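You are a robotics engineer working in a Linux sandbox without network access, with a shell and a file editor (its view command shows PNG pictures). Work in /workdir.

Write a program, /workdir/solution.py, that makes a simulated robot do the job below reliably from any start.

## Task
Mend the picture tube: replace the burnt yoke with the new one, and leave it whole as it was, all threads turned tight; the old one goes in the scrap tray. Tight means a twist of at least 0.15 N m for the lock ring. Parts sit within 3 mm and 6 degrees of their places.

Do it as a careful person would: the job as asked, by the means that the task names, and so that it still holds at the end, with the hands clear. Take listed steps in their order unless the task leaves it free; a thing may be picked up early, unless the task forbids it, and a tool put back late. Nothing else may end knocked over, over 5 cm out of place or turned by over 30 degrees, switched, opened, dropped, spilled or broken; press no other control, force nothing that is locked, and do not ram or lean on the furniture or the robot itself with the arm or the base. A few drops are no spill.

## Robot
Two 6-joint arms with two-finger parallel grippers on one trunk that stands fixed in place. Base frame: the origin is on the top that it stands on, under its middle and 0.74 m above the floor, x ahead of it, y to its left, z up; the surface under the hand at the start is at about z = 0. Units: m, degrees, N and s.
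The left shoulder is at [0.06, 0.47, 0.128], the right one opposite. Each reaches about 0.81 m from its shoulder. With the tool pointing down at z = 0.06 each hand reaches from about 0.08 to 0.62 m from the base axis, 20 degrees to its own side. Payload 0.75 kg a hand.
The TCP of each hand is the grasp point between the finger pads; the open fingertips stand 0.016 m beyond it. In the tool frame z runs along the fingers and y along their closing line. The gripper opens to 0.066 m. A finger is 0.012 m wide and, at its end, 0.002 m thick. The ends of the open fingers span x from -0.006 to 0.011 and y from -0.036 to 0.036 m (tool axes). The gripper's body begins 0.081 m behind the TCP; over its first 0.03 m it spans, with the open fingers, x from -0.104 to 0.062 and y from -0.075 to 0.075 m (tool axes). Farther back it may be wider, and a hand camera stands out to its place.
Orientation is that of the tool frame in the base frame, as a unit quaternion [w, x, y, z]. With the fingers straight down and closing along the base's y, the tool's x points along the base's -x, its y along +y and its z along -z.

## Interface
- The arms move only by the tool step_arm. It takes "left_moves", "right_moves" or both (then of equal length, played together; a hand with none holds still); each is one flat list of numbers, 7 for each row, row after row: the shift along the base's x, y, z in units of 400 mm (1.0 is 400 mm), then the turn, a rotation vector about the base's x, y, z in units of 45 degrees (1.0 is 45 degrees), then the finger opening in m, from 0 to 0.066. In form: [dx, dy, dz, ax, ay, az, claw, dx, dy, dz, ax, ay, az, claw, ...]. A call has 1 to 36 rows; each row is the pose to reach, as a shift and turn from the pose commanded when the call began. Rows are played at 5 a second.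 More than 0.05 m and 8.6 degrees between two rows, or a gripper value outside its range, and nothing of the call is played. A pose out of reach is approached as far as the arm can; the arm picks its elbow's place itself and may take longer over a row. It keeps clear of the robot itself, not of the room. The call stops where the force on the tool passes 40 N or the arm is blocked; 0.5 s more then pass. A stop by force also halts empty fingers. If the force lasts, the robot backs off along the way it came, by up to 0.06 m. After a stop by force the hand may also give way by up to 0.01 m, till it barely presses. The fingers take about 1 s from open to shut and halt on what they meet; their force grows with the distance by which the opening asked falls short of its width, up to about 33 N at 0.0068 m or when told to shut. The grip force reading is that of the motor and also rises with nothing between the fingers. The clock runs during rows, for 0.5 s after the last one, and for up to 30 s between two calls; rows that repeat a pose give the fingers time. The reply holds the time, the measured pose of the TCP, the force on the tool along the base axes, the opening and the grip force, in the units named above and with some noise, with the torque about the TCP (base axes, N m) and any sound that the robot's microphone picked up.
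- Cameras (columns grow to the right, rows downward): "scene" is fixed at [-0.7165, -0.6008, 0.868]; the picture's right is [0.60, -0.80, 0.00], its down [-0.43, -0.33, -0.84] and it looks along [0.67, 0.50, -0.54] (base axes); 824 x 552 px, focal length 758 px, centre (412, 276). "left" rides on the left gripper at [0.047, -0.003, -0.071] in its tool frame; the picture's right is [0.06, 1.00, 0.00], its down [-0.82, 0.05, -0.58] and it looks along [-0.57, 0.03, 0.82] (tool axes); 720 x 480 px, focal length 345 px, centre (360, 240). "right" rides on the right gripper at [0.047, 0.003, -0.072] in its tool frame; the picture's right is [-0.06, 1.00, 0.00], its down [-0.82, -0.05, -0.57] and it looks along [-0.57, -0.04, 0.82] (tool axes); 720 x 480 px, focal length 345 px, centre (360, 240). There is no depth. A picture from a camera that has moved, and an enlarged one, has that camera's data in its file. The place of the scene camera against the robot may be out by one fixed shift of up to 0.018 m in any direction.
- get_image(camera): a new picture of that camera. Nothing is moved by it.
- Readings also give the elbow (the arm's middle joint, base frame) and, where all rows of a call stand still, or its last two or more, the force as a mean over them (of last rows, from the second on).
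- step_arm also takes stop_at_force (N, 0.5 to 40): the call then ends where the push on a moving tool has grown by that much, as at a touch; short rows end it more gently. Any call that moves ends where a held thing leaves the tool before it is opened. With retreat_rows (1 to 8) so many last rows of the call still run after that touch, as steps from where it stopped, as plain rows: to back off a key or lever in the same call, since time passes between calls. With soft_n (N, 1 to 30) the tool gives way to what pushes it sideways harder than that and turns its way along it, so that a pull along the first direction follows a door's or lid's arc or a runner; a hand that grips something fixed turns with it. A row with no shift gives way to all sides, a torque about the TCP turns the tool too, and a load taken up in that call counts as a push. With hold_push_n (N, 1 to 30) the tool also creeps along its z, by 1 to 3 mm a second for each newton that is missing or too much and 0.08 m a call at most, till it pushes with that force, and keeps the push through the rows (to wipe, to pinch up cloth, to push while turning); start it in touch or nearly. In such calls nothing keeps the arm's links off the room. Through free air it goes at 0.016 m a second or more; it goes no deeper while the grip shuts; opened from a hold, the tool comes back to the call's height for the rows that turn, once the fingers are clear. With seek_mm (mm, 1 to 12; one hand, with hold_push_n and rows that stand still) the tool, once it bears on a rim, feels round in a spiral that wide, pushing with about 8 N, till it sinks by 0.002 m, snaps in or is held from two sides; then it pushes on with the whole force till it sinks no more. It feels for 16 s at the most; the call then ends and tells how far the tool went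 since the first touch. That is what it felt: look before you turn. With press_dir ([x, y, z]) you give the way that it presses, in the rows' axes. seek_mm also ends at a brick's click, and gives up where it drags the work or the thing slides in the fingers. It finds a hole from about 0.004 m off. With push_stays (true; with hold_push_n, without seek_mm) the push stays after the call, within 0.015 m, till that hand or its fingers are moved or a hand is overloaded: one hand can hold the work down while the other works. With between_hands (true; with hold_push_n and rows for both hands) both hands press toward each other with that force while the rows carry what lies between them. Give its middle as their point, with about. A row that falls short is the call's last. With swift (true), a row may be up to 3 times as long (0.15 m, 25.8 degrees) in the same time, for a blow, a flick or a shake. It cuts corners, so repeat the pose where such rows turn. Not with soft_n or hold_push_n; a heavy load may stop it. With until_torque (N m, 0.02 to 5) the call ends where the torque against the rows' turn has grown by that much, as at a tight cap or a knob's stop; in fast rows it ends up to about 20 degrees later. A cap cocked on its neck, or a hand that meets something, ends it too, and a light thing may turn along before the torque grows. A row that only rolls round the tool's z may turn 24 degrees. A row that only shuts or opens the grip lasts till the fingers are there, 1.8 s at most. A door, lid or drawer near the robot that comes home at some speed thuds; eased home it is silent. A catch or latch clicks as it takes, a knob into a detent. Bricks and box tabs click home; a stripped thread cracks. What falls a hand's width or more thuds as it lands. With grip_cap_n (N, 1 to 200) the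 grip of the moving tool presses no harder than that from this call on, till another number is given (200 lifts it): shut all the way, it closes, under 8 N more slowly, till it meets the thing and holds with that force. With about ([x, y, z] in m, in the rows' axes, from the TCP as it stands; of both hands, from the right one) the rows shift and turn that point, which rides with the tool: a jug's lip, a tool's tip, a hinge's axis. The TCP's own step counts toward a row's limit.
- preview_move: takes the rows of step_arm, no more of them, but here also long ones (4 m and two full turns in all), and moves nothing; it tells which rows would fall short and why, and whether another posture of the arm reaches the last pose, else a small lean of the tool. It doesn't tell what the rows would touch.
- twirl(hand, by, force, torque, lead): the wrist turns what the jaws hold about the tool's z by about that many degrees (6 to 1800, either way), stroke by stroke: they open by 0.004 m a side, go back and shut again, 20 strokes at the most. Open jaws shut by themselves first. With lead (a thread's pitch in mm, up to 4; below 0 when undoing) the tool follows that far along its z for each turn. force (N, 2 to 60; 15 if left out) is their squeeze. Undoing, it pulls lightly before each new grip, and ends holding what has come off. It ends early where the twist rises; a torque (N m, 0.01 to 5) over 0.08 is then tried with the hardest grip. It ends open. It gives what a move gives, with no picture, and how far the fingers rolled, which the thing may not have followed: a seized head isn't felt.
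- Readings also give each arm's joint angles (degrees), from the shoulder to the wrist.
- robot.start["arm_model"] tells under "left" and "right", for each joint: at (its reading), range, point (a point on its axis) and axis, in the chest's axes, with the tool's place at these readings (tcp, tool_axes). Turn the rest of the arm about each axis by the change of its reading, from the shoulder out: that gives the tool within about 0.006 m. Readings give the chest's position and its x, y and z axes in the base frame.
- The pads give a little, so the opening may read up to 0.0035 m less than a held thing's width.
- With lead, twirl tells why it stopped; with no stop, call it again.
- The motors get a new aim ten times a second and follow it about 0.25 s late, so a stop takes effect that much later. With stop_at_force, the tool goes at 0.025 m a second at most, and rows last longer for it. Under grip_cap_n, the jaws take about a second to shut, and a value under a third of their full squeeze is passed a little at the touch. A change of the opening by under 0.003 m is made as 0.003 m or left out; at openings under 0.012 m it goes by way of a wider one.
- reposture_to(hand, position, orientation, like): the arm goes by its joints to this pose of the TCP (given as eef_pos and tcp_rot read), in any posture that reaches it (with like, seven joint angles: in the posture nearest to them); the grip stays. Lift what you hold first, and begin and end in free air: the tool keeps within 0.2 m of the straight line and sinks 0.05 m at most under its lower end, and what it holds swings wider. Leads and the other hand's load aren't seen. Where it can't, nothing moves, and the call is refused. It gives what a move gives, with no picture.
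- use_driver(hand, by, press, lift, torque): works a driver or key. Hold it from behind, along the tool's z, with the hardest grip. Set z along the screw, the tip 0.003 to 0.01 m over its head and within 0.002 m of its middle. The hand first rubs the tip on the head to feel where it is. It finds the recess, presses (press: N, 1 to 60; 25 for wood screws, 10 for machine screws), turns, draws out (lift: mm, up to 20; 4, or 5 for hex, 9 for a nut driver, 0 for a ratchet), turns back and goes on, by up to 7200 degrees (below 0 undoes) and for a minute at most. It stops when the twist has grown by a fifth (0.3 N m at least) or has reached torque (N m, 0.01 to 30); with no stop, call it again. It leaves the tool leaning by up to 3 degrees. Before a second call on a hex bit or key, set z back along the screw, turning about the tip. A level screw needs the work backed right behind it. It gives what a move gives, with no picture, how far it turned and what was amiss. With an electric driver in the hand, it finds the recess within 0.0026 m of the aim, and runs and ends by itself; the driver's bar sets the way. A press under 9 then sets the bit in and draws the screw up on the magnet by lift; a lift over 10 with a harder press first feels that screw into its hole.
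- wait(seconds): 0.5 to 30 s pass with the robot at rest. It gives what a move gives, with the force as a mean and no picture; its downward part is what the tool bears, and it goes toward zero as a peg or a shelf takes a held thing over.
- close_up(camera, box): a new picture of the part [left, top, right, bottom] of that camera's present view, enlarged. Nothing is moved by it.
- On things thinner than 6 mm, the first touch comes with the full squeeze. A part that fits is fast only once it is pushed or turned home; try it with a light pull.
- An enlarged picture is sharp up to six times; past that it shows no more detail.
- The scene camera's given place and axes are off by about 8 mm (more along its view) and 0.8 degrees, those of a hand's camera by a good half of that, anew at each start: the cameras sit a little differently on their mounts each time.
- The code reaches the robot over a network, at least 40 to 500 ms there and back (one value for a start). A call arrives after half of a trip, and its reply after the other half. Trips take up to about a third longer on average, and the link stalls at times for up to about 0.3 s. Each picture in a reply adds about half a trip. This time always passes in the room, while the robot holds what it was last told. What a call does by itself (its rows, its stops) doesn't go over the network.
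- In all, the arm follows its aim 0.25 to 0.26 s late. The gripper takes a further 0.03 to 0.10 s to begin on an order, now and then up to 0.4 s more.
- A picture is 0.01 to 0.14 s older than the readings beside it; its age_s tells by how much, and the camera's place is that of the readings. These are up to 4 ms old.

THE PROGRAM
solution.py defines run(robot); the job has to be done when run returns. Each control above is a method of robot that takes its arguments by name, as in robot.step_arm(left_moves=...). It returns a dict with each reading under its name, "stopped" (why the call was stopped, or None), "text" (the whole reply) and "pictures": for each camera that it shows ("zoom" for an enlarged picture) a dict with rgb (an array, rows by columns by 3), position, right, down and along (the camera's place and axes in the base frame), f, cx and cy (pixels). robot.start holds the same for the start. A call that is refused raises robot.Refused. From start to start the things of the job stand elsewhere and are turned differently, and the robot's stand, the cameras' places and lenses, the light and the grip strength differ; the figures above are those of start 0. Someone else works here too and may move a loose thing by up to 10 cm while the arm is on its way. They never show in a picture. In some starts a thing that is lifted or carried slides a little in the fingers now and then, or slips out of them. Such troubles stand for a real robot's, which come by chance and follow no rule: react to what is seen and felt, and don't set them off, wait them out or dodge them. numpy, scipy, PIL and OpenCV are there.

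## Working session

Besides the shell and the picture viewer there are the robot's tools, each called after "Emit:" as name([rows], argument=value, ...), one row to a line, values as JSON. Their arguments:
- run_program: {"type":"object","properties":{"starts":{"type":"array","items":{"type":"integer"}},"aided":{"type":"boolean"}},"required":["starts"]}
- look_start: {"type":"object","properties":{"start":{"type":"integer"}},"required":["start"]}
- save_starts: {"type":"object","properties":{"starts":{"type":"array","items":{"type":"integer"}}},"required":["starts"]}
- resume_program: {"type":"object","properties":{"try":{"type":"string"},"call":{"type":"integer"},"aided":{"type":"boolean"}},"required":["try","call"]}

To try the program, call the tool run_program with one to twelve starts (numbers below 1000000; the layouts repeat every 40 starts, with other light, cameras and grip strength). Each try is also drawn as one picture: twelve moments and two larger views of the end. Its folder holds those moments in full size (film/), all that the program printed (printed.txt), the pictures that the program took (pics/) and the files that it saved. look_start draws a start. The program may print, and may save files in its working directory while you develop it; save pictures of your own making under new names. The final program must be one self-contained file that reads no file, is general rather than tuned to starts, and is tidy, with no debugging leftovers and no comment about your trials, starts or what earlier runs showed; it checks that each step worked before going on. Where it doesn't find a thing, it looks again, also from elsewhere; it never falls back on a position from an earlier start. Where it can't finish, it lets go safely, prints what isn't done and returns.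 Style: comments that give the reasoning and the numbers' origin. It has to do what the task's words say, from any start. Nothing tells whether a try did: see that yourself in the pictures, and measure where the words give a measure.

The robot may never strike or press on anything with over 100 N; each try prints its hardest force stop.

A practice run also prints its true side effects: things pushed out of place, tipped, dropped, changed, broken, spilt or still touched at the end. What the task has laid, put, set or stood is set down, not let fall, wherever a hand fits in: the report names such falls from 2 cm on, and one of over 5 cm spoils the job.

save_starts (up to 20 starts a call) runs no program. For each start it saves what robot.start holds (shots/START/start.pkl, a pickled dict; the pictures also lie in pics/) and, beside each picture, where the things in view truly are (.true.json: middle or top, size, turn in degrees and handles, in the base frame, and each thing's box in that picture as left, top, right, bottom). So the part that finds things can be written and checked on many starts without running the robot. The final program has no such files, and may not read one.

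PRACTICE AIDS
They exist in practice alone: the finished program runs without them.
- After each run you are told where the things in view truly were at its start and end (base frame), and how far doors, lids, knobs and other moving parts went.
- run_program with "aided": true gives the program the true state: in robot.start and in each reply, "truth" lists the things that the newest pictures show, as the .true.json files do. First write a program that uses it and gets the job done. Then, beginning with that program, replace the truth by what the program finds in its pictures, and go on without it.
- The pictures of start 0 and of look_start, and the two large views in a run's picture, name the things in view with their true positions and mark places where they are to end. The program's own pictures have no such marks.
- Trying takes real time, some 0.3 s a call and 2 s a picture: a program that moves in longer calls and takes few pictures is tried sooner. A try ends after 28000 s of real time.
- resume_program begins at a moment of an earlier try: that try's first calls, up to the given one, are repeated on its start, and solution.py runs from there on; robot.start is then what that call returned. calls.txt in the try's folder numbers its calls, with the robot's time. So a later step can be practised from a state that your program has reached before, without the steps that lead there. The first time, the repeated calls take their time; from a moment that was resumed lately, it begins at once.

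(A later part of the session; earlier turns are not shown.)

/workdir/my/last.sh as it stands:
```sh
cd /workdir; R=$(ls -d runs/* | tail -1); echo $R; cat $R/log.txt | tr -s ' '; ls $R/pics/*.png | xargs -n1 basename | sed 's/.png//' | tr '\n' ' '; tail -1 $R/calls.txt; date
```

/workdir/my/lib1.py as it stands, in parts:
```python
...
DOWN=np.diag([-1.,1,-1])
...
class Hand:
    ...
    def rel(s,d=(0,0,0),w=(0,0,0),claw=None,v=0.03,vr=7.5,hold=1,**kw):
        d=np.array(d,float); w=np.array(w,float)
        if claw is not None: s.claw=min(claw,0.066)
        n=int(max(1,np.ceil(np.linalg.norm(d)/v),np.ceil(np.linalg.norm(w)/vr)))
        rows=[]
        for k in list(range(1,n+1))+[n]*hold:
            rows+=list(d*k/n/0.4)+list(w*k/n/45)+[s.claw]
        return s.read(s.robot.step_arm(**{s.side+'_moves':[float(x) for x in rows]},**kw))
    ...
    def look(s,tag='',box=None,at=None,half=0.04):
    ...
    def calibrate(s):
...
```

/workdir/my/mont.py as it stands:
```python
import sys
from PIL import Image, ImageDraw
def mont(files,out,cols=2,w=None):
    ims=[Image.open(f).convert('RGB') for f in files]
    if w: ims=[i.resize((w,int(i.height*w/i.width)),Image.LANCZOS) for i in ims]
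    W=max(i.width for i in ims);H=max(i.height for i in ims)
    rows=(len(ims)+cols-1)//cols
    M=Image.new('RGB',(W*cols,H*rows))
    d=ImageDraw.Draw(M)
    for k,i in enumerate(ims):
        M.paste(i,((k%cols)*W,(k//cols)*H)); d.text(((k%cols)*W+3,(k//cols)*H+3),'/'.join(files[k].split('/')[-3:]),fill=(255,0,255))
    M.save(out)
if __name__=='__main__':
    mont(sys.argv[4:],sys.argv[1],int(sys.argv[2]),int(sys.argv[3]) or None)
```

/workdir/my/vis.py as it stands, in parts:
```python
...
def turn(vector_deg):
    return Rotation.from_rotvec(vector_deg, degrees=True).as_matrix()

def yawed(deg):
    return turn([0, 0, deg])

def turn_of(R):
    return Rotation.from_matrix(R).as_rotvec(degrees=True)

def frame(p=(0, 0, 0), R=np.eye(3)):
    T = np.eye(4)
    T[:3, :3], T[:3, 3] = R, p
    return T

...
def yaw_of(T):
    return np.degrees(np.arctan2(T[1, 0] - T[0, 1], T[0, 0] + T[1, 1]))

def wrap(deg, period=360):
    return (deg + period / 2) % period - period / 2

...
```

Emit:
resume_program(try="runs/012_start0", call=142, aided=true)

```text
start 0: the program ran to its end; ended at 349 s after 81 calls; force stops 0; side effects: pt lock is still touched; picture: runs/013_start0/film.png
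truly, at the start (base frame, m): new yoke middle [0.143, -0.3, 0.022], turned 108.0 degrees; red magnet ring middle [0.17, -0.1, 0.133], turned -90.0 degrees; green magnet ring middle [0.17, -0.1, 0.141], turned -90.0 degrees; blue magnet ring middle [0.17, -0.1, 0.149], turned -90.0 degrees; lock ring middle [0.17, -0.1, 0.159], turned -90.0 degrees; neck board middle [0.17, -0.1, 0.186], turned -90.0 degrees; burnt yoke middle [0.17, -0.1, 0.107], turned -90.0 degrees; scrap top [0.09, 0.23, 0.004], turned -90.0 degrees; leaflet middle [0.423, -0.032, 0.133], turned -105.0 degrees; green peg middle [0.37, 0.24, 0.008], turned -169.0 degrees; wire reel middle [0.585, 0.42, 0.015], turned -86.0 degrees
truly, at the end (base frame, m): new yoke middle [0.143, -0.3, 0.022], turned 108.0 degrees; red magnet ring middle [0.17, -0.1, 0.133], turned -90.0 degrees; green magnet ring middle [0.17, -0.1, 0.141], turned -90.0 degrees; blue magnet ring middle [0.17, -0.1, 0.149], turned -93.0 degrees; lock ring middle [0.17, -0.1, 0.159], turned 152.0 degrees; burnt yoke middle [0.17, -0.1, 0.107], turned -90.0 degrees; scrap top [0.09, 0.23, 0.004], turned -90.0 degrees; leaflet middle [0.423, -0.032, 0.133], turned -105.0 degrees; scrap tray middle [0.09, 0.23, 0.015], turned -90.0 degrees; green peg middle [0.37, 0.24, 0.008], turned -169.0 degrees; wire reel middle [0.585, 0.42, 0.015], turned -86.0 degrees
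```

```bash
bash /workdir/my/last.sh
```

```text
runs/013_start0
 go 0 err [-0.4 -0.8 -2. ] [ 0.3 0.3 -0.1]
p [ -0.8 0.4 193. ] rot [ 2. 0.4 -82.8] F [0.9 7.1 2.4] M [-0.23, 0.0, -0.04] w 32.8 g 33.8 t 238 
 go 0 err [0.2 0.2 3.5] [-0.2 0.1 -0.1]
 go 1 err [-0.3 0.2 -2. ] [-0.1 0. 0.2]
[('lock ', [0.171, -0.101, 0.202], [0.196, 0.208], 159.0, 0)]
 go 1 err [ 0.6 -1.7 -2.4] [-0.2 0. -0.1]
tilt [ 1.4 -0.4] [ 81.5 3.6 0. 83. -1.4 93.5 -105.8]
tilt [ 3.4 -1.6] [ 82.7 3.4 0. 82. -3.6 95.9 -15.1] [ 0.1 -0. 0.1]
tilt [ 4.3 -2.5] [83.2 3.7 0. 81.2 -4.5 97. 75.4] [ 0.2 -0.1 0. ]
tilt [ 4.8 -3.2] [ 83.6 4.1 0. 80.7 -5.2 97.7 165.6] [ 0.2 -0. 0. ]
tilt [ 4. -3.9] [83.4 4.9 0. 79.6 -4.4 98.9 76. ] [0.2 0. 0. ]
tilt [ 3.2 -4.4] [ 83. 5.2 0. 79.3 -3.7 99.5 -14.2] [ 0.1 0. -0. ]
tilt [ 2.6 -5.1] [ 82.7 5.7 0. 78.6 -3.3 100.4 -104.3] [ 0.2 -0.1 -0. ]
 go 3 err [-0.6 -0.1 2.5] [ 0.1 -0.1 -0. ]
[('lock ', [0.171, -0.1, 0.198], [0.192, 0.204], 159.0, 1)]
 go 0 err [-0.7 0. -1.5] [ 0.1 -0.1 0.1]
196 p [ 0. 0.7 213.5] rot [ 1.6 0.4 -83. ] F [0.4 4.5 2.3] M [-0.16, -0.03, -0.03] w 32.8 g 32.9 t 264 
 go 0 err [-0.5 0.1 3.7] [ 0. -0.1 0.1]
193 p [ 0.1 0.5 205.3] rot [ 1.5 0.4 -83. ] F [1. 6.8 2.7] M [-0.16, 0.0, 0.01] w 32.8 g 32.8 t 265 
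 go 0 err [-0.4 0.2 0.8] [ 0. -0.1 0.1]
190 p [ 0.2 0.4 205.2] rot [ 1.5 0.4 -83. ] F [1.9 3.1 0.1] M [-0.07, -0.02, 0.01] w 32.8 g 32.7 t 266 
 go 0 err [ 0.9 0.3 -1.7] [ 0. -0.1 0.1]
187 p [ 0.3 -0.9 204.7] rot [ 1.5 0.4 -83. ] F [2. 5.6 1.9] M [-0.18, 0.1, 0.03] w 32.8 g 33.1 t 268 
 go 0 err [ 0.4 -0.9 -2.7] [-0.1 0. 0.1]
184 p [ -0.9 -0.4 202.7] rot [ 1.5 0.6 -83. ] F [0.8 4.2 2. ] M [-0.17, 0.1, -0.01] w 32.8 g 33.1 t 269 
 go 0 err [0.7 0.1 0. ] [-0.1 0. 0.1]
181 p [ 0.1 -0.7 197. ] rot [ 1.5 0.6 -83. ] F [0.9 4.4 2.1] M [-0.16, 0.07, 0.02] w 32.8 g 33.3 t 270 
 go 0 err [ 0.5 0.3 -1. ] [-0.1 0. -0.4]
178 p [ 0.3 -0.5 195. ] rot [ 1.5 0.6 -82.5] F [0.4 4.2 2.2] M [-0.19, 0.04, -0.01] w 32.8 g 33.3 t 271 
 go 0 err [-0.3 0.3 -0.9] [-0.2 0. -0.2]
175 p [ 0.3 0.3 191.9] rot [ 1.4 0.7 -82.7] F [0.4 4.6 2.4] M [-0.17, 0.04, 0.01] w 32.8 g 33.2 t 273 
 go 0 err [-0.1 0.8 -1.2] [-0.2 0. 0.3]
172 p [ 0.8 0.1 189.2] rot [ 1.4 0.7 -83.2] F [1.9 3.2 1.8] M [-0.17, 0.1, -0.01] w 32.8 g 33.0 t 274 
 go 0 err [-0.2 0.9 -2.6] [-0.3 0. -0.2]
169 p [ 0.9 0.2 187.6] rot [ 1.3 0.8 -82.7] F [-0.7 0.7 1.9] M [-0.12, 0.01, -0.04] w 32.8 g 32.9 t 275 
 go 0 err [-0.2 -0.2 -2.3] [-0.2 0.1 0.2]
166 p [ -0.2 0.2 184.3] rot [ 1.5 0.8 -83.1] F [-0.8 -0.5 2.2] M [-0.14, 0.08, 0.02] w 32.8 g 33.2 t 276 
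 go 0 err [ 0.2 0.1 -0.3] [-0.1 0.1 0.1]
163 p [ 0.1 -0.2 179.3] rot [ 1.6 0.7 -83. ] F [-1.1 -4.1 5.3] M [0.14, -0.04, -0.05] w 32.8 g 33.0 t 278 
 go 0 err [ 0.2 0.1 -3.3] [-0.1 0.3 -0. ]
160 p [ 0.1 -0.2 179.3] rot [ 1.7 0.8 -82.9] F [-0.6 -2.4 14.6] M [-0.24, 0.11, -0.09] w 32.8 g 33.1 t 279 
[('lock ', [0.17, -0.1, 0.163], [0.157, 0.169], 159.0, 0)]
turn -23.4 p [ 0.1 -0.2 178.9] rot [ 0.9 2.6 -172.1] F [ 0.5 -1.1 15.4] M [-0.37, 0.15, 0.06] w 32.8 g 33.2 t 281 
turn 67.0 p [ -0.1 -0.2 178.4] rot [ 0.9 -2. 97.6] F [-0.6 -2.1 13.5] M [-0.31, 0.06, 0.0] w 32.8 g 33.0 t 283 
turn 156.9 p [ 0. -0.1 177.6] rot [ 1.9 -0.7 7.5] F [-0.5 -2.2 12. ] M [-0.27, 0.26, 0.03] w 32.8 g 33.7 t 285 
[('blue ', [0.17, -0.1, 0.149], [0.145, 0.153], -88.0, 0), ('lock ', [0.17, -0.1, 0.162], [0.156, 0.168], -110.0, 0)]
 go 3 err [-0.3 -0.5 -0.1] [-0.1 0. -0.2]
turn -22.1 p [ 0.1 -0.4 176.4] rot [ 1.6 3.8 -172.7] F [ 1.2 6.2 -7.3] M [0.31, 0.33, 0.05] w 32.8 g 33.2 t 299 
turn 67.8 p [ -0.2 -0.9 176.2] rot [-0.1 -3.9 97.5] F [ 0.1 3.5 -6. ] M [0.2, -0.02, 0.05] w 32.9 g 32.9 t 300 
turn 158.5 p [ -1. -0.4 176.5] rot [ 2.8 -3.2 7.3] F [ 2.1 4.6 -5.9] M [0.37, 0.25, 0.05] w 32.8 g 33.1 t 302 
[('blue ', [0.17, -0.1, 0.149], [0.145, 0.153], -88.0, 0), ('lock ', [0.17, -0.1, 0.161], [0.155, 0.167], -19.0, 0)]
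 go 2 err [ 0. -0.1 0.7] [0.1 0. 0.1]
turn -21.5 p [ 0.2 -0.4 174.4] rot [ 3.3 4.3 -172.9] F [ 0.6 1.3 -6.8] M [0.36, 0.33, 0.1] w 32.9 g 32.9 t 315 
turn 68.6 p [ -0.4 -1.1 174.7] rot [-0.6 -5.3 97.4] F [-0.6 1.6 -9.3] M [0.5, -0.03, 0.11] w 33.0 g 33.3 t 317 
turn 158.9 p [ -1.6 -0.7 175.6] rot [ 3.3 -4.9 7.5] F [ 2.3 1. -6.7] M [0.37, 0.29, 0.05] w 32.9 g 32.6 t 319 
[('blue ', [0.17, -0.1, 0.149], [0.145, 0.153], -88.0, 0), ('lock ', [0.17, -0.1, 0.16], [0.154, 0.166], 72.0, 0)]
 go 2 err [-0.3 0.1 -0.4] [-0.1 -0.1 -0.2]
turn -22.5 p [ -0.1 -0.6 174.4] rot [ 2. 3.9 -172.2] F [ 2. 5. -7.] M [0.41, 0.29, 0.07] w 32.9 g 33.1 t 331 
turn 67.8 p [ -0.3 -0.8 174.4] rot [ 0.1 -4.1 97.7] F [ 0.8 5.3 -6.6] M [0.23, -0.04, 0.08] w 32.9 g 33.2 t 333 
turn 158.0 p [ -0.8 -0.7 174.8] rot [ 2.8 -3.5 7.9] F [ 2.2 3.4 -5.7] M [0.37, 0.33, 0.15] w 32.9 g 32.4 t 335 
[('blue ', [0.17, -0.1, 0.149], [0.145, 0.153], -93.0, 0), ('lock ', [0.17, -0.1, 0.159], [0.153, 0.165], 162.0, 0)]
 go 3 err [-0.7 0.3 -1. ] [-0.3 0. -0. ]
turn -103.4 p [ 0. 0.4 174. ] rot [ 1.3 1.1 -92.3] F [-1. -0.8 -0.8] M [-0.06, -0.14, -0.3] w 32.8 g 33.1 t 348 stopped in row 3 (right hand): the torque grew by the amount asked; the commanded pose is now the measured onestopped in row 3 (right hand): the torque grew by the amount asked; the commanded pose is now the measured one
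[('blue ', [0.17, -0.1, 0.149], [0.145, 0.153], -93.0, 0), ('lock ', [0.17, -0.1, 0.159], [0.153, 0.165], 151.0, 0)]
172_zoom 174_scene 179_right 182_right 183_zoom 195_right 211_right 215_right 227_right 238_right 249_right 260_right 223 348.5 s get_image
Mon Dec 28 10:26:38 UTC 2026
```

```bash
cd /workdir; R=runs/013_start0/pics; python3 my/mont.py my/a.png 3 600 $R/{179_right,182_right,183_zoom}.png
```

```text
(no output)
```

View /workdir/my/a.png

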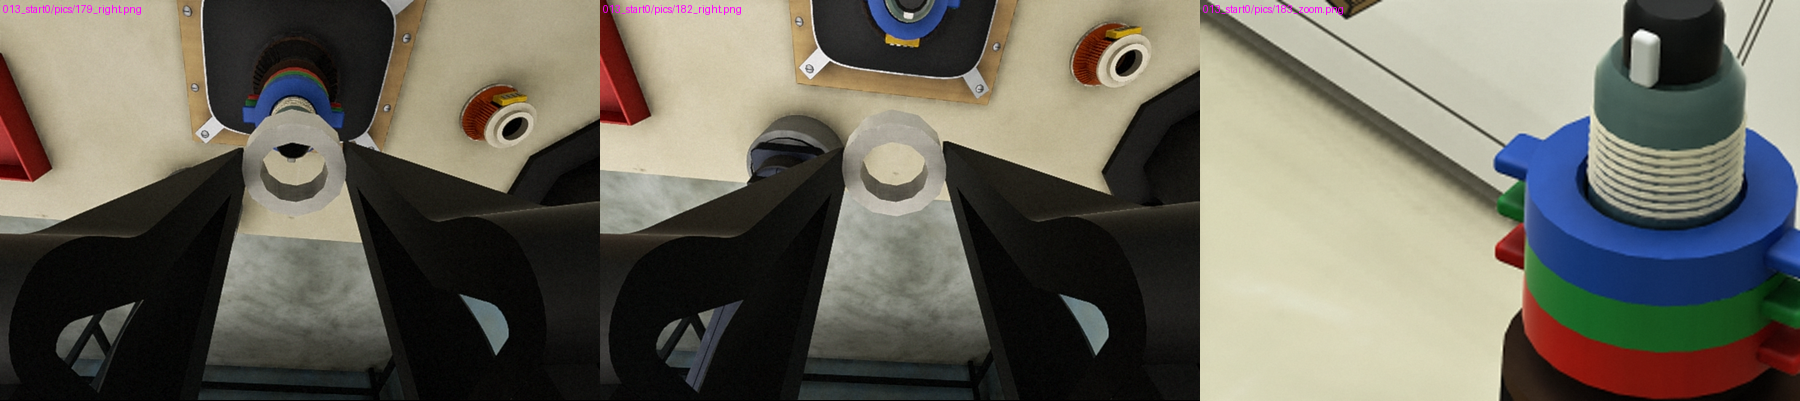

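```bash
cd /workdir; cat > my/e5.py <<'EOF'
MOVES=[]
class Hand2(Hand):
    def __init__(s,robot,side):
        Hand.__init__(s,robot,side); s.aim=frame(s.T[:3,3],DOWN)
    def to(s,T,**kw):
        d=T[:3,3]-s.aim[:3,3]; w=turn_of(T[:3,:3]@s.aim[:3,:3].T); T0=s.T; q0=s.q
        s.rel(d,w,**kw); s.aim=s.T.copy() if s.r['stopped'] else T
        MOVES.append(dict(side=s.side,T0=T0,q0=q0,T=s.T,q=s.q,aim=s.aim,F=s.F,M=s.M,stop=s.r['stopped']))
def main(robot):
    t=[t for t in robot.start['truth'] if t['name']=='neck board'][0]; c=np.array(t['centre'][:2]); flip=t['yaw']>0
    rng=np.random.default_rng(0)
    try:
      for side,sy in (('right',-1),('left',1)):
        a=Hand2(robot,side); a.calibrate(); sh=np.array([.06,.47*sy])
        if side=='right' or flip:
            P=[(c[0],c[1]+sy*.08,.33),(c[0],c[1]+sy*.03,.25),(c[0]+.03,c[1]+sy*.12,.24),(.18,sy*.30,.2),(.18,sy*.30,.13),(.3,sy*.5,.3),(.3,sy*.52,.2),(.42,sy*.55,.3),(.2,sy*.4,.3),(.3,sy*.25,.33),(c[0],c[1]+sy*.05,.3),(c[0]+.03,c[1]-sy*.1,.25),(c[0],c[1]+sy*.08,.33)]
        else: P=[(.2,.25,.3),(.2,.1,.25),(.17,.1,.12),(.1,.25,.15),(.3,.3,.25)]
        for p in P:
            d=c-p[:2]; yaw=np.degrees(np.arctan2(d[1],d[0])); j1=np.degrees(np.arctan2(p[1]-sh[1],p[0]-sh[0]))
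            yaw=j1+np.clip(wrap(yaw-j1),-160,160)
            if np.linalg.norm(d)<0.04: yaw=j1
            T=frame(p,yawed(yaw)@DOWN)
            now=yaw_of(a.aim@frame(R=DOWN)); now=a.q[0]*(-sy)+wrap(now-a.q[0]*(-sy))
            if abs(yaw-now)>150: a.to(frame((a.aim[:3,3]+p)/2,yawed((yaw+now)/2)@DOWN))
            a.to(T,hold=2); a.look('survey')
        if side=='right':
            p=np.array([c[0],c[1]-.05,.27])
            for i in range(25):
                a.to(frame(p+rng.uniform(-1,1,3)*0.015,turn(rng.uniform(-1,1,3)*[2,2,6])@yawed(60)@DOWN),v=0.008)
            for yaw in (150,230,150,60,-30,-100,0): a.to(frame(p,yawed(yaw)@DOWN),vr=20 if 0 else 8)
        a.to(frame((.3,.45*sy,.35),DOWN))
    finally: pickle.dump((MOVES,robot.start['arm_model'],t),open('M.pkl','wb'))
EOF
cat my/vis.py my/lib1.py my/e5.py > solution.py
```

```text
(no output)
```

Emit:
run_program(starts=[1,2,3,4,15,22], aided=true)

```text
start 1: the program ran to its end; ended at 117 s after 72 calls; force stops 0; side effects: none; picture: runs/014_start1/film.png
truly, at the start (base frame, m): new yoke middle [0.046, -0.125, 0.022], turned 114.0 degrees; red magnet ring middle [0.17, -0.1, 0.133], turned -90.0 degrees; green magnet ring middle [0.17, -0.1, 0.141], turned -90.0 degrees; blue magnet ring middle [0.17, -0.1, 0.149], turned -90.0 degrees; lock ring middle [0.17, -0.1, 0.159], turned -90.0 degrees; neck board middle [0.17, -0.1, 0.186], turned -90.0 degrees; burnt yoke middle [0.17, -0.1, 0.107], turned -90.0 degrees; scrap top [0.09, 0.23, 0.004], turned -90.0 degrees; leaflet middle [0.468, -0.013, 0.133], turned -97.0 degrees; green peg middle [0.37, 0.24, 0.008], turned -169.0 degrees; wire reel middle [0.585, 0.42, 0.015], turned -86.0 degrees
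truly, at the end (base frame, m): new yoke middle [0.046, -0.125, 0.022], turned 114.0 degrees; red magnet ring middle [0.17, -0.1, 0.133], turned -90.0 degrees; green magnet ring middle [0.17, -0.1, 0.141], turned -90.0 degrees; blue magnet ring middle [0.17, -0.1, 0.149], turned -90.0 degrees; lock ring middle [0.17, -0.1, 0.159], turned -90.0 degrees; neck board middle [0.17, -0.1, 0.186], turned -90.0 degrees; burnt yoke middle [0.17, -0.1, 0.107], turned -90.0 degrees; scrap top [0.09, 0.23, 0.004], turned -90.0 degrees; green peg middle [0.37, 0.24, 0.008], turned -169.0 degrees; parts carton middle [0.585, -0.5, 0.03], turned -88.0 degrees; wire reel middle [0.585, 0.42, 0.015], turned -86.0 degrees

start 2: the program ran to its end; ended at 117 s after 72 calls; force stops 0; side effects: none; picture: runs/014_start2/film.png
truly, at the start (base frame, m): new yoke middle [0.2, -0.24, 0.022], turned 168.0 degrees; red magnet ring middle [0.17, -0.1, 0.133], turned -90.0 degrees; green magnet ring middle [0.17, -0.1, 0.141], turned -90.0 degrees; blue magnet ring middle [0.17, -0.1, 0.149], turned -90.0 degrees; lock ring middle [0.17, -0.1, 0.159], turned -90.0 degrees; neck board middle [0.17, -0.1, 0.186], turned -90.0 degrees; burnt yoke middle [0.17, -0.1, 0.107], turned -90.0 degrees; scrap top [0.09, 0.23, 0.004], turned -90.0 degrees; leaflet middle [0.382, -0.206, 0.133], turned -85.0 degrees; green peg middle [0.37, 0.24, 0.008], turned -169.0 degrees; wire reel middle [0.585, 0.42, 0.015], turned -86.0 degrees
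truly, at the end (base frame, m): new yoke middle [0.2, -0.24, 0.022], turned 168.0 degrees; red magnet ring middle [0.17, -0.1, 0.133], turned -90.0 degrees; green magnet ring middle [0.17, -0.1, 0.141], turned -90.0 degrees; blue magnet ring middle [0.17, -0.1, 0.149], turned -90.0 degrees; lock ring middle [0.17, -0.1, 0.159], turned -90.0 degrees; neck board middle [0.17, -0.1, 0.186], turned -90.0 degrees; burnt yoke middle [0.17, -0.1, 0.107], turned -90.0 degrees; scrap top [0.09, 0.23, 0.004], turned -90.0 degrees; leaflet middle [0.382, -0.206, 0.133], turned -85.0 degrees; green peg middle [0.37, 0.24, 0.008], turned -169.0 degrees; parts carton middle [0.585, -0.5, 0.03], turned -88.0 degrees; wire reel middle [0.585, 0.42, 0.015], turned -86.0 degrees

start 3: the program ran to its end; ended at 131 s after 72 calls; force stops 0; side effects: none; picture: runs/014_start3/film.png
truly, at the start (base frame, m): new yoke middle [0.159, -0.234, 0.022], turned -56.0 degrees; red magnet ring middle [0.17, -0.1, 0.133], turned -90.0 degrees; green magnet ring middle [0.17, -0.1, 0.141], turned -90.0 degrees; blue magnet ring middle [0.17, -0.1, 0.149], turned -90.0 degrees; lock ring middle [0.17, -0.1, 0.159], turned -90.0 degrees; neck board middle [0.17, -0.1, 0.186], turned -90.0 degrees; burnt yoke middle [0.17, -0.1, 0.107], turned -90.0 degrees; scrap top [0.09, 0.23, 0.004], turned -90.0 degrees; leaflet middle [0.419, -0.2, 0.133], turned -95.0 degrees; green peg middle [0.37, 0.24, 0.008], turned -169.0 degrees; wire reel middle [0.585, 0.42, 0.015], turned -86.0 degrees
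truly, at the end (base frame, m): new yoke middle [0.159, -0.234, 0.022], turned -56.0 degrees; red magnet ring middle [0.17, -0.1, 0.133], turned -90.0 degrees; green magnet ring middle [0.17, -0.1, 0.141], turned -90.0 degrees; blue magnet ring middle [0.17, -0.1, 0.149], turned -90.0 degrees; lock ring middle [0.17, -0.1, 0.159], turned -90.0 degrees; neck board middle [0.17, -0.1, 0.186], turned -90.0 degrees; burnt yoke middle [0.17, -0.1, 0.107], turned -90.0 degrees; scrap top [0.09, 0.23, 0.004], turned -90.0 degrees; leaflet middle [0.419, -0.2, 0.133], turned -95.0 degrees; green peg middle [0.37, 0.24, 0.008], turned -169.0 degrees; parts carton middle [0.585, -0.5, 0.03], turned -88.0 degrees; wire reel middle [0.585, 0.42, 0.015], turned -86.0 degrees

start 4: the program ran to its end; ended at 119 s after 72 calls; force stops 0; side effects: none; picture: runs/014_start4/film.png
truly, at the start (base frame, m): new yoke middle [0.145, -0.262, 0.022], turned 113.0 degrees; red magnet ring middle [0.17, -0.1, 0.133], turned -90.0 degrees; green magnet ring middle [0.17, -0.1, 0.141], turned -90.0 degrees; blue magnet ring middle [0.17, -0.1, 0.149], turned -90.0 degrees; lock ring middle [0.17, -0.1, 0.159], turned -90.0 degrees; neck board middle [0.17, -0.1, 0.186], turned -90.0 degrees; burnt yoke middle [0.17, -0.1, 0.107], turned -90.0 degrees; scrap top [0.09, 0.23, 0.004], turned -90.0 degrees; leaflet middle [0.438, -0.148, 0.133], turned -110.0 degrees; green peg middle [0.37, 0.24, 0.008], turned -169.0 degrees; wire reel middle [0.585, 0.42, 0.015], turned -86.0 degrees
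truly, at the end (base frame, m): new yoke middle [0.145, -0.262, 0.022], turned 113.0 degrees; red magnet ring middle [0.17, -0.1, 0.133], turned -90.0 degrees; green magnet ring middle [0.17, -0.1, 0.141], turned -90.0 degrees; blue magnet ring middle [0.17, -0.1, 0.149], turned -90.0 degrees; lock ring middle [0.17, -0.1, 0.159], turned -90.0 degrees; neck board middle [0.17, -0.1, 0.186], turned -90.0 degrees; burnt yoke middle [0.17, -0.1, 0.107], turned -90.0 degrees; scrap top [0.09, 0.23, 0.004], turned -90.0 degrees; green peg middle [0.37, 0.24, 0.008], turned -169.0 degrees; leaflet middle [0.438, -0.148, 0.133], turned -110.0 degrees; parts carton middle [0.585, -0.5, 0.03], turned -88.0 degrees; wire reel middle [0.585, 0.42, 0.015], turned -86.0 degrees

start 15: the program ran to its end; ended at 172 s after 92 calls; force stops 0; side effects: none; picture: runs/014_start15/film.png
truly, at the start (base frame, m): new yoke middle [0.227, 0.232, 0.022], turned -47.0 degrees; red magnet ring middle [0.13, 0.0, 0.133], turned 90.0 degrees; green magnet ring middle [0.13, 0.0, 0.141], turned 90.0 degrees; blue magnet ring middle [0.13, 0.0, 0.149], turned 90.0 degrees; lock ring middle [0.13, 0.0, 0.159], turned 90.0 degrees; neck board middle [0.13, 0.0, 0.186], turned 90.0 degrees; burnt yoke middle [0.13, 0.0, 0.107], turned 90.0 degrees; scrap top [0.21, -0.33, 0.004], turned 90.0 degrees; scrap tray middle [0.21, -0.33, 0.015], turned 90.0 degrees
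truly, at the end (base frame, m): new yoke middle [0.227, 0.232, 0.022], turned -47.0 degrees; red magnet ring middle [0.13, 0.0, 0.133], turned 90.0 degrees; green magnet ring middle [0.13, 0.0, 0.141], turned 90.0 degrees; blue magnet ring middle [0.13, 0.0, 0.149], turned 90.0 degrees; lock ring middle [0.13, 0.0, 0.159], turned 90.0 degrees; neck board middle [0.13, 0.0, 0.186], turned 90.0 degrees; burnt yoke middle [0.13, 0.0, 0.107], turned 90.0 degrees; scrap top [0.21, -0.33, 0.004], turned 90.0 degrees; scrap tray middle [0.21, -0.33, 0.015], turned 90.0 degrees

start 22: the program ran to its end; ended at 158 s after 92 calls; force stops 0; side effects: none; picture: runs/014_start22/film.png
truly, at the start (base frame, m): new yoke middle [0.273, 0.251, 0.022], turned -129.0 degrees; red magnet ring middle [0.13, 0.0, 0.133], turned 90.0 degrees; green magnet ring middle [0.13, 0.0, 0.141], turned 90.0 degrees; blue magnet ring middle [0.13, 0.0, 0.149], turned 90.0 degrees; lock ring middle [0.13, 0.0, 0.159], turned 90.0 degrees; neck board middle [0.13, 0.0, 0.186], turned 90.0 degrees; burnt yoke middle [0.13, 0.0, 0.107], turned 90.0 degrees; scrap top [0.21, -0.33, 0.004], turned 90.0 degrees; scrap tray middle [0.21, -0.33, 0.015], turned 90.0 degrees
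truly, at the end (base frame, m): new yoke middle [0.273, 0.251, 0.022], turned -129.0 degrees; red magnet ring middle [0.13, 0.0, 0.133], turned 90.0 degrees; green magnet ring middle [0.13, 0.0, 0.141], turned 90.0 degrees; blue magnet ring middle [0.13, 0.0, 0.149], turned 90.0 degrees; lock ring middle [0.13, 0.0, 0.159], turned 90.0 degrees; neck board middle [0.13, 0.0, 0.186], turned 90.0 degrees; burnt yoke middle [0.13, 0.0, 0.107], turned 90.0 degrees; scrap top [0.21, -0.33, 0.004], turned 90.0 degrees; scrap tray middle [0.21, -0.33, 0.015], turned 90.0 degrees
```

```bash
cd /workdir; ls -d runs/* | tail -6; cat runs/01[4-9]*/log.txt
```

```text
runs/014_start1
runs/014_start15
runs/014_start2
runs/014_start22
runs/014_start3
runs/014_start4
cal [-0.4 -4.9 -5.7] [ 0.2 -0.3 -0.2] 1.0
cal [ 0.2  3.2 10.1] [-0.1 -0.1  0.3] 1.0
cal [-0.7 -2.4 -2.3] [-0.2  0.2  0. ] 1.0
cal [ 7.   4.  -4.3] [0.2 0.2 0.2] 1.0
cal [ 2.8 -0.2 -6.5] [-0.   0.1 -0.1] 0.9915966386554622
cal [-2.4 -0.8  0.7] [ 0.1 -0.2  0. ] 1.0
cal [ 1.6 -1.   1.8] [ 0.1 -0.1 -0.6] 1.0
cal [ 5.3  1.5 -5. ] [ 0.1 -0.2 -0.1] 1.0
cal [-6.2  1.   9.6] [-0.   0.2 -0.1] 1.0
cal [ 4.8 -2.  -8.4] [-0.1 -0.1  0. ] 1.0
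cal [ 5.7 -1.9 -1.3] [ 0.2 -0.1 -0.2] 1.0
cal [-1.6 -1.6  6.4] [ 0.1  0.  -0.1] 1.0
```

```bash
cd /workdir && ls . my runs && cat my/vis.py
```

```text
.:
my
pics
runs
shots
solution.py
start0

my:
a.png
b.png
ba.py
ba0.py
ba1.py
crop.py
e1.py
e2.py
e3.py
e4.py
e5.py
fing.py
fing2.py
fing3.py
last.sh
lib0.py
lib1.py
mont.py
res0.py
sheet0.png
sheet1.png
sheet2.png
sheet3.png
vis.py

runs:
002_start1
004_start15
005_start24
006_start0
007_start0
008_start0
009_start0
010_start0
011_start0
012_start0
013_start0
014_start1
014_start15
014_start2
014_start22
014_start3
014_start4
import cv2
import numpy as np
from scipy.spatial.transform import Rotation

MM = 0.001

def turn(vector_deg):
    return Rotation.from_rotvec(vector_deg, degrees=True).as_matrix()

def yawed(deg):
    return turn([0, 0, deg])

def turn_of(R):
    return Rotation.from_matrix(R).as_rotvec(degrees=True)

def frame(p=(0, 0, 0), R=np.eye(3)):
    T = np.eye(4)
    T[:3, :3], T[:3, 3] = R, p
    return T

def apply(T, points):
    return np.asarray(points) @ T[:3, :3].T + T[:3, 3]

inv = np.linalg.inv

def yaw_of(T):
    return np.degrees(np.arctan2(T[1, 0] - T[0, 1], T[0, 0] + T[1, 1]))

def wrap(deg, period=360):
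    return (deg + period / 2) % period - period / 2

TONES = {
    'red': lambda r, g, b: (r - np.maximum(g, b)) / 0.4,
    'green': lambda r, g, b: (g - np.maximum(r, b)) / 0.2,
    'blue': lambda r, g, b: (b - np.maximum(r, g)) / 0.3,
    'yellow': lambda r, g, b: (np.minimum(r, g) - b + g / 2) / 0.5,
    'copper': lambda r, g, b: (r - g) / 0.3,
    'wood': lambda r, g, b: (r - b) / 0.15,
    'grey': lambda r, g, b: (b - r) / 0.08,
    'light': lambda r, g, b: (r + g + b) / 3 / 0.3,
    'dark': lambda r, g, b: -(r + g + b) / 3 / 0.4,
    'any': None,
}

class View:
    def __init__(self, picture, shift=np.eye(4)):
        self.rgb = picture['rgb'].astype(np.float32)
        axes = np.column_stack([picture['right'], picture['down'], picture['along']])
        self.T = frame(picture['position'], Rotation.from_matrix(axes).as_matrix()) @ shift
        self.f = picture['f']
        self.centre = np.array([picture['cx'], picture['cy']]) - 0.5
        self.size = np.array(self.rgb.shape[1::-1])
        self.soft = cv2.GaussianBlur(self.rgb, (0, 0), 0.8)

    def project(self, points):
        q = (np.asarray(points) - self.T[:3, 3]) @ self.T[:3, :3]
        return self.f * q[..., :2] / np.maximum(q[..., 2:], 0.005) + self.centre

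    def on_plane(self, pixels, z):
        q = (np.asarray(pixels, float) - self.centre) / self.f
        ray = np.concatenate([q, np.ones_like(q[..., :1])], -1) @ self.T[:3, :3].T
        return self.T[:3, 3] + ray * ((z - self.T[2, 3]) / ray[..., 2:])

    def sample(self, pixels):
        pixels = pixels.astype(np.float32)
        return cv2.remap(self.soft, pixels[..., 0], pixels[..., 1], cv2.INTER_LINEAR, borderMode=cv2.BORDER_REPLICATE)

def tone_of(rgb, tone):
    return TONES[tone](*np.moveaxis(np.log(rgb + 10), -1, 0))

def disc(radius, z, sides=48, phase=0):
    a = np.radians(phase + np.arange(sides) * 360 / sides)
    return np.column_stack([radius * np.cos(a), radius * np.sin(a), np.full(sides, z)]) * MM

def drum(radius, z0, z1, top_radius=None, **shape):
    return np.vstack([disc(radius, z0, **shape), disc(top_radius or radius, z1, **shape)])

def box(x0, x1, y0, y1, z0, z1):
    return np.array([[x, y, z] for x in (x0, x1) for y in (y0, y1) for z in (z0, z1)]) * MM

def outlines(view, solids, spacing=5.0):
    """solids: (points in base frame, tone, group) bottom to top -> rows (solid, i, j, share), pixels, normals"""
    cover = np.zeros(view.size[::-1], np.uint8)
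    out = []
    hulls = []
    for pts, tone, *_ in solids:
        px = view.project(pts)
        hulls.append((px, cv2.convexHull(px.astype(np.float32), returnPoints=False)[:, 0]))
    for k in reversed(range(len(solids))):
        px, hull = hulls[k]
        tone = solids[k][1]
        poly = np.round(np.clip(px[hull], -5000, 5000)).astype(np.int32)
        if tone:
            a, b = hull, np.roll(hull, -1)
            step = px[b] - px[a]
            length = np.linalg.norm(step, axis=1) + 1e-9
            ends = np.cumsum(length)
            s = np.arange(0.5 * spacing, ends[-1], max(spacing, ends[-1] / 400))
            e = np.searchsorted(ends, s)
            share = 1 - (ends[e] - s) / length[e]
            p = view.project(pts_between(solids[k][0], a[e], b[e], share))
            n = np.column_stack([step[e, 1], -step[e, 0]]) / length[e, None]
            ok = np.all((p > 4) & (p < view.size - 5), axis=1)
            ij = np.clip(np.round(p).astype(int), 0, view.size - 1)
            ok &= cover[ij[:, 1], ij[:, 0]] == 0
            for j in range(k):
                if solids[j][1] == tone and tone != 'any':
                    h = hulls[j][0][hulls[j][1]].astype(np.float32)
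                    ok &= np.array([cv2.pointPolygonTest(h, (float(x), float(y)), False) < 0 for x, y in p + n], bool)
            out.append((k, a[e][ok], b[e][ok], share[ok], p[ok], n[ok]))
        cv2.fillConvexPoly(cover, poly, 1)
        cv2.polylines(cover, [poly], True, 1, 5)
    return out

def pts_between(points, a, b, share):
    return points[a] + (points[b] - points[a]) * share[:, None]

def find_edges(view, pixels, normals, tone, reach):
    s = np.arange(-np.ceil(reach) - 3, np.ceil(reach) + 4)
    rgb = view.sample(pixels[:, None] + normals[:, None] * s[:, None])
    slope = np.linalg.norm(rgb[:, 2:] - rgb[:, :-2], axis=2) / 2      # at s[1:-1]
    mid = slope[:, 1:-1]                                                 # at s[2:-2]
    peak = (mid >= slope[:, :-2]) & (mid >= slope[:, 2:])
    if tone == 'any':
        gate = 1.0
    else:
        t = tone_of(rgb, tone)
        gate = np.clip(t[:, :-4] - t[:, 4:], 0, 1)
    quality = peak * gate * mid / (mid + 3)
    best = np.argmax(quality * np.exp(-0.5 * (s[2:-2] / (1.2 * reach)) ** 2), axis=1)
    rows = np.arange(len(best))
    lo, top, hi = (slope[rows, best + k] for k in range(3))
    offset = s[2:-2][best] + np.clip(0.5 * (lo - hi) / np.minimum(lo - 2 * top + hi, -1e-6), -0.5, 0.5)
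    return offset, quality[rows, best]

def placed(model, T):
    return [(apply(T, pts), tone) for pts, tone in model]

def fit(view, model, T, sd_mm=(10, 10, 10), sd_deg=(4, 4, 4), reaches=(12, 8, 5, 3, 2.5), cover=(), pivot=None):
    prior = 1 / np.r_[np.broadcast_to(sd_mm, 3) * MM, np.radians(np.broadcast_to(sd_deg, 3))]
    pivot = T[:3, 3].copy() if pivot is None else np.array(pivot)
    x = np.zeros(6)
    def moved(x):
        R = Rotation.from_rotvec(x[3:]).as_matrix()
        return frame(pivot + x[:3] - R @ pivot, R) @ T
    for reach in reaches:
        now = moved(x)
        P, N, E, Q, K = [], [], [], [], []
        for k, a, b, share, p, n in outlines(view, placed(model, now) + [(c, None) for c in cover]):
            if len(p):
                off, q = find_edges(view, p, n, model[k][1], reach)
                P.append(pts_between(model[k][0], a, b, share)); N.append(n); E.append(p + n * off[:, None]); Q.append(q); K.append(np.full(len(p), k))
        if not P:
            return T, 0.0, None
        P, N, E, Q, K = map(np.concatenate, (P, N, E, Q, K))
        def miss(x):
            return np.sum((view.project(apply(moved(x), P)) - E) * N, axis=1)
        for scale in (reach / 2, reach / 3, reach / 4):
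            r = miss(x)
            J = np.column_stack([(miss(x + d) - r) / 1e-5 for d in np.eye(6) * 1e-5])
            w = Q * (Q > 0.2) / (1 + (r / scale) ** 2) ** 2 / max(2.0, scale) ** 2
            H = J.T @ (J * w[:, None]) + np.diag(prior ** 2)
            x -= np.linalg.solve(H, J.T @ (w * r) + prior ** 2 * x)
    r = miss(x)
    good = (np.abs(r) < 1.5) & (Q > 0.3)
    return moved(x), good.mean(), dict(E=E, good=good, r=r, K=K, P=P, N=N, Q=Q, cov=inv(H))

def draw(view, model, T, info=None, cover=(), scale=1):
    im = cv2.resize(view.rgb.astype(np.uint8), None, fx=scale, fy=scale, interpolation=cv2.INTER_CUBIC)
    for k, a, b, share, p, n in outlines(view, placed(model, T) + [(c, None) for c in cover], 4):
        for x, y in (p + 0.5) * scale - 0.5:
            cv2.circle(im, (int(round(x * 8)), int(round(y * 8))), 6, (0, 255, 255), -1, cv2.LINE_AA, 3)
    if info:
        for (x, y) in (info['E'][~info['good']] + 0.5) * scale - 0.5:
            cv2.circle(im, (int(round(x * 8)), int(round(y * 8))), 8, (255, 0, 255), -1, cv2.LINE_AA, 3)
    return im
```

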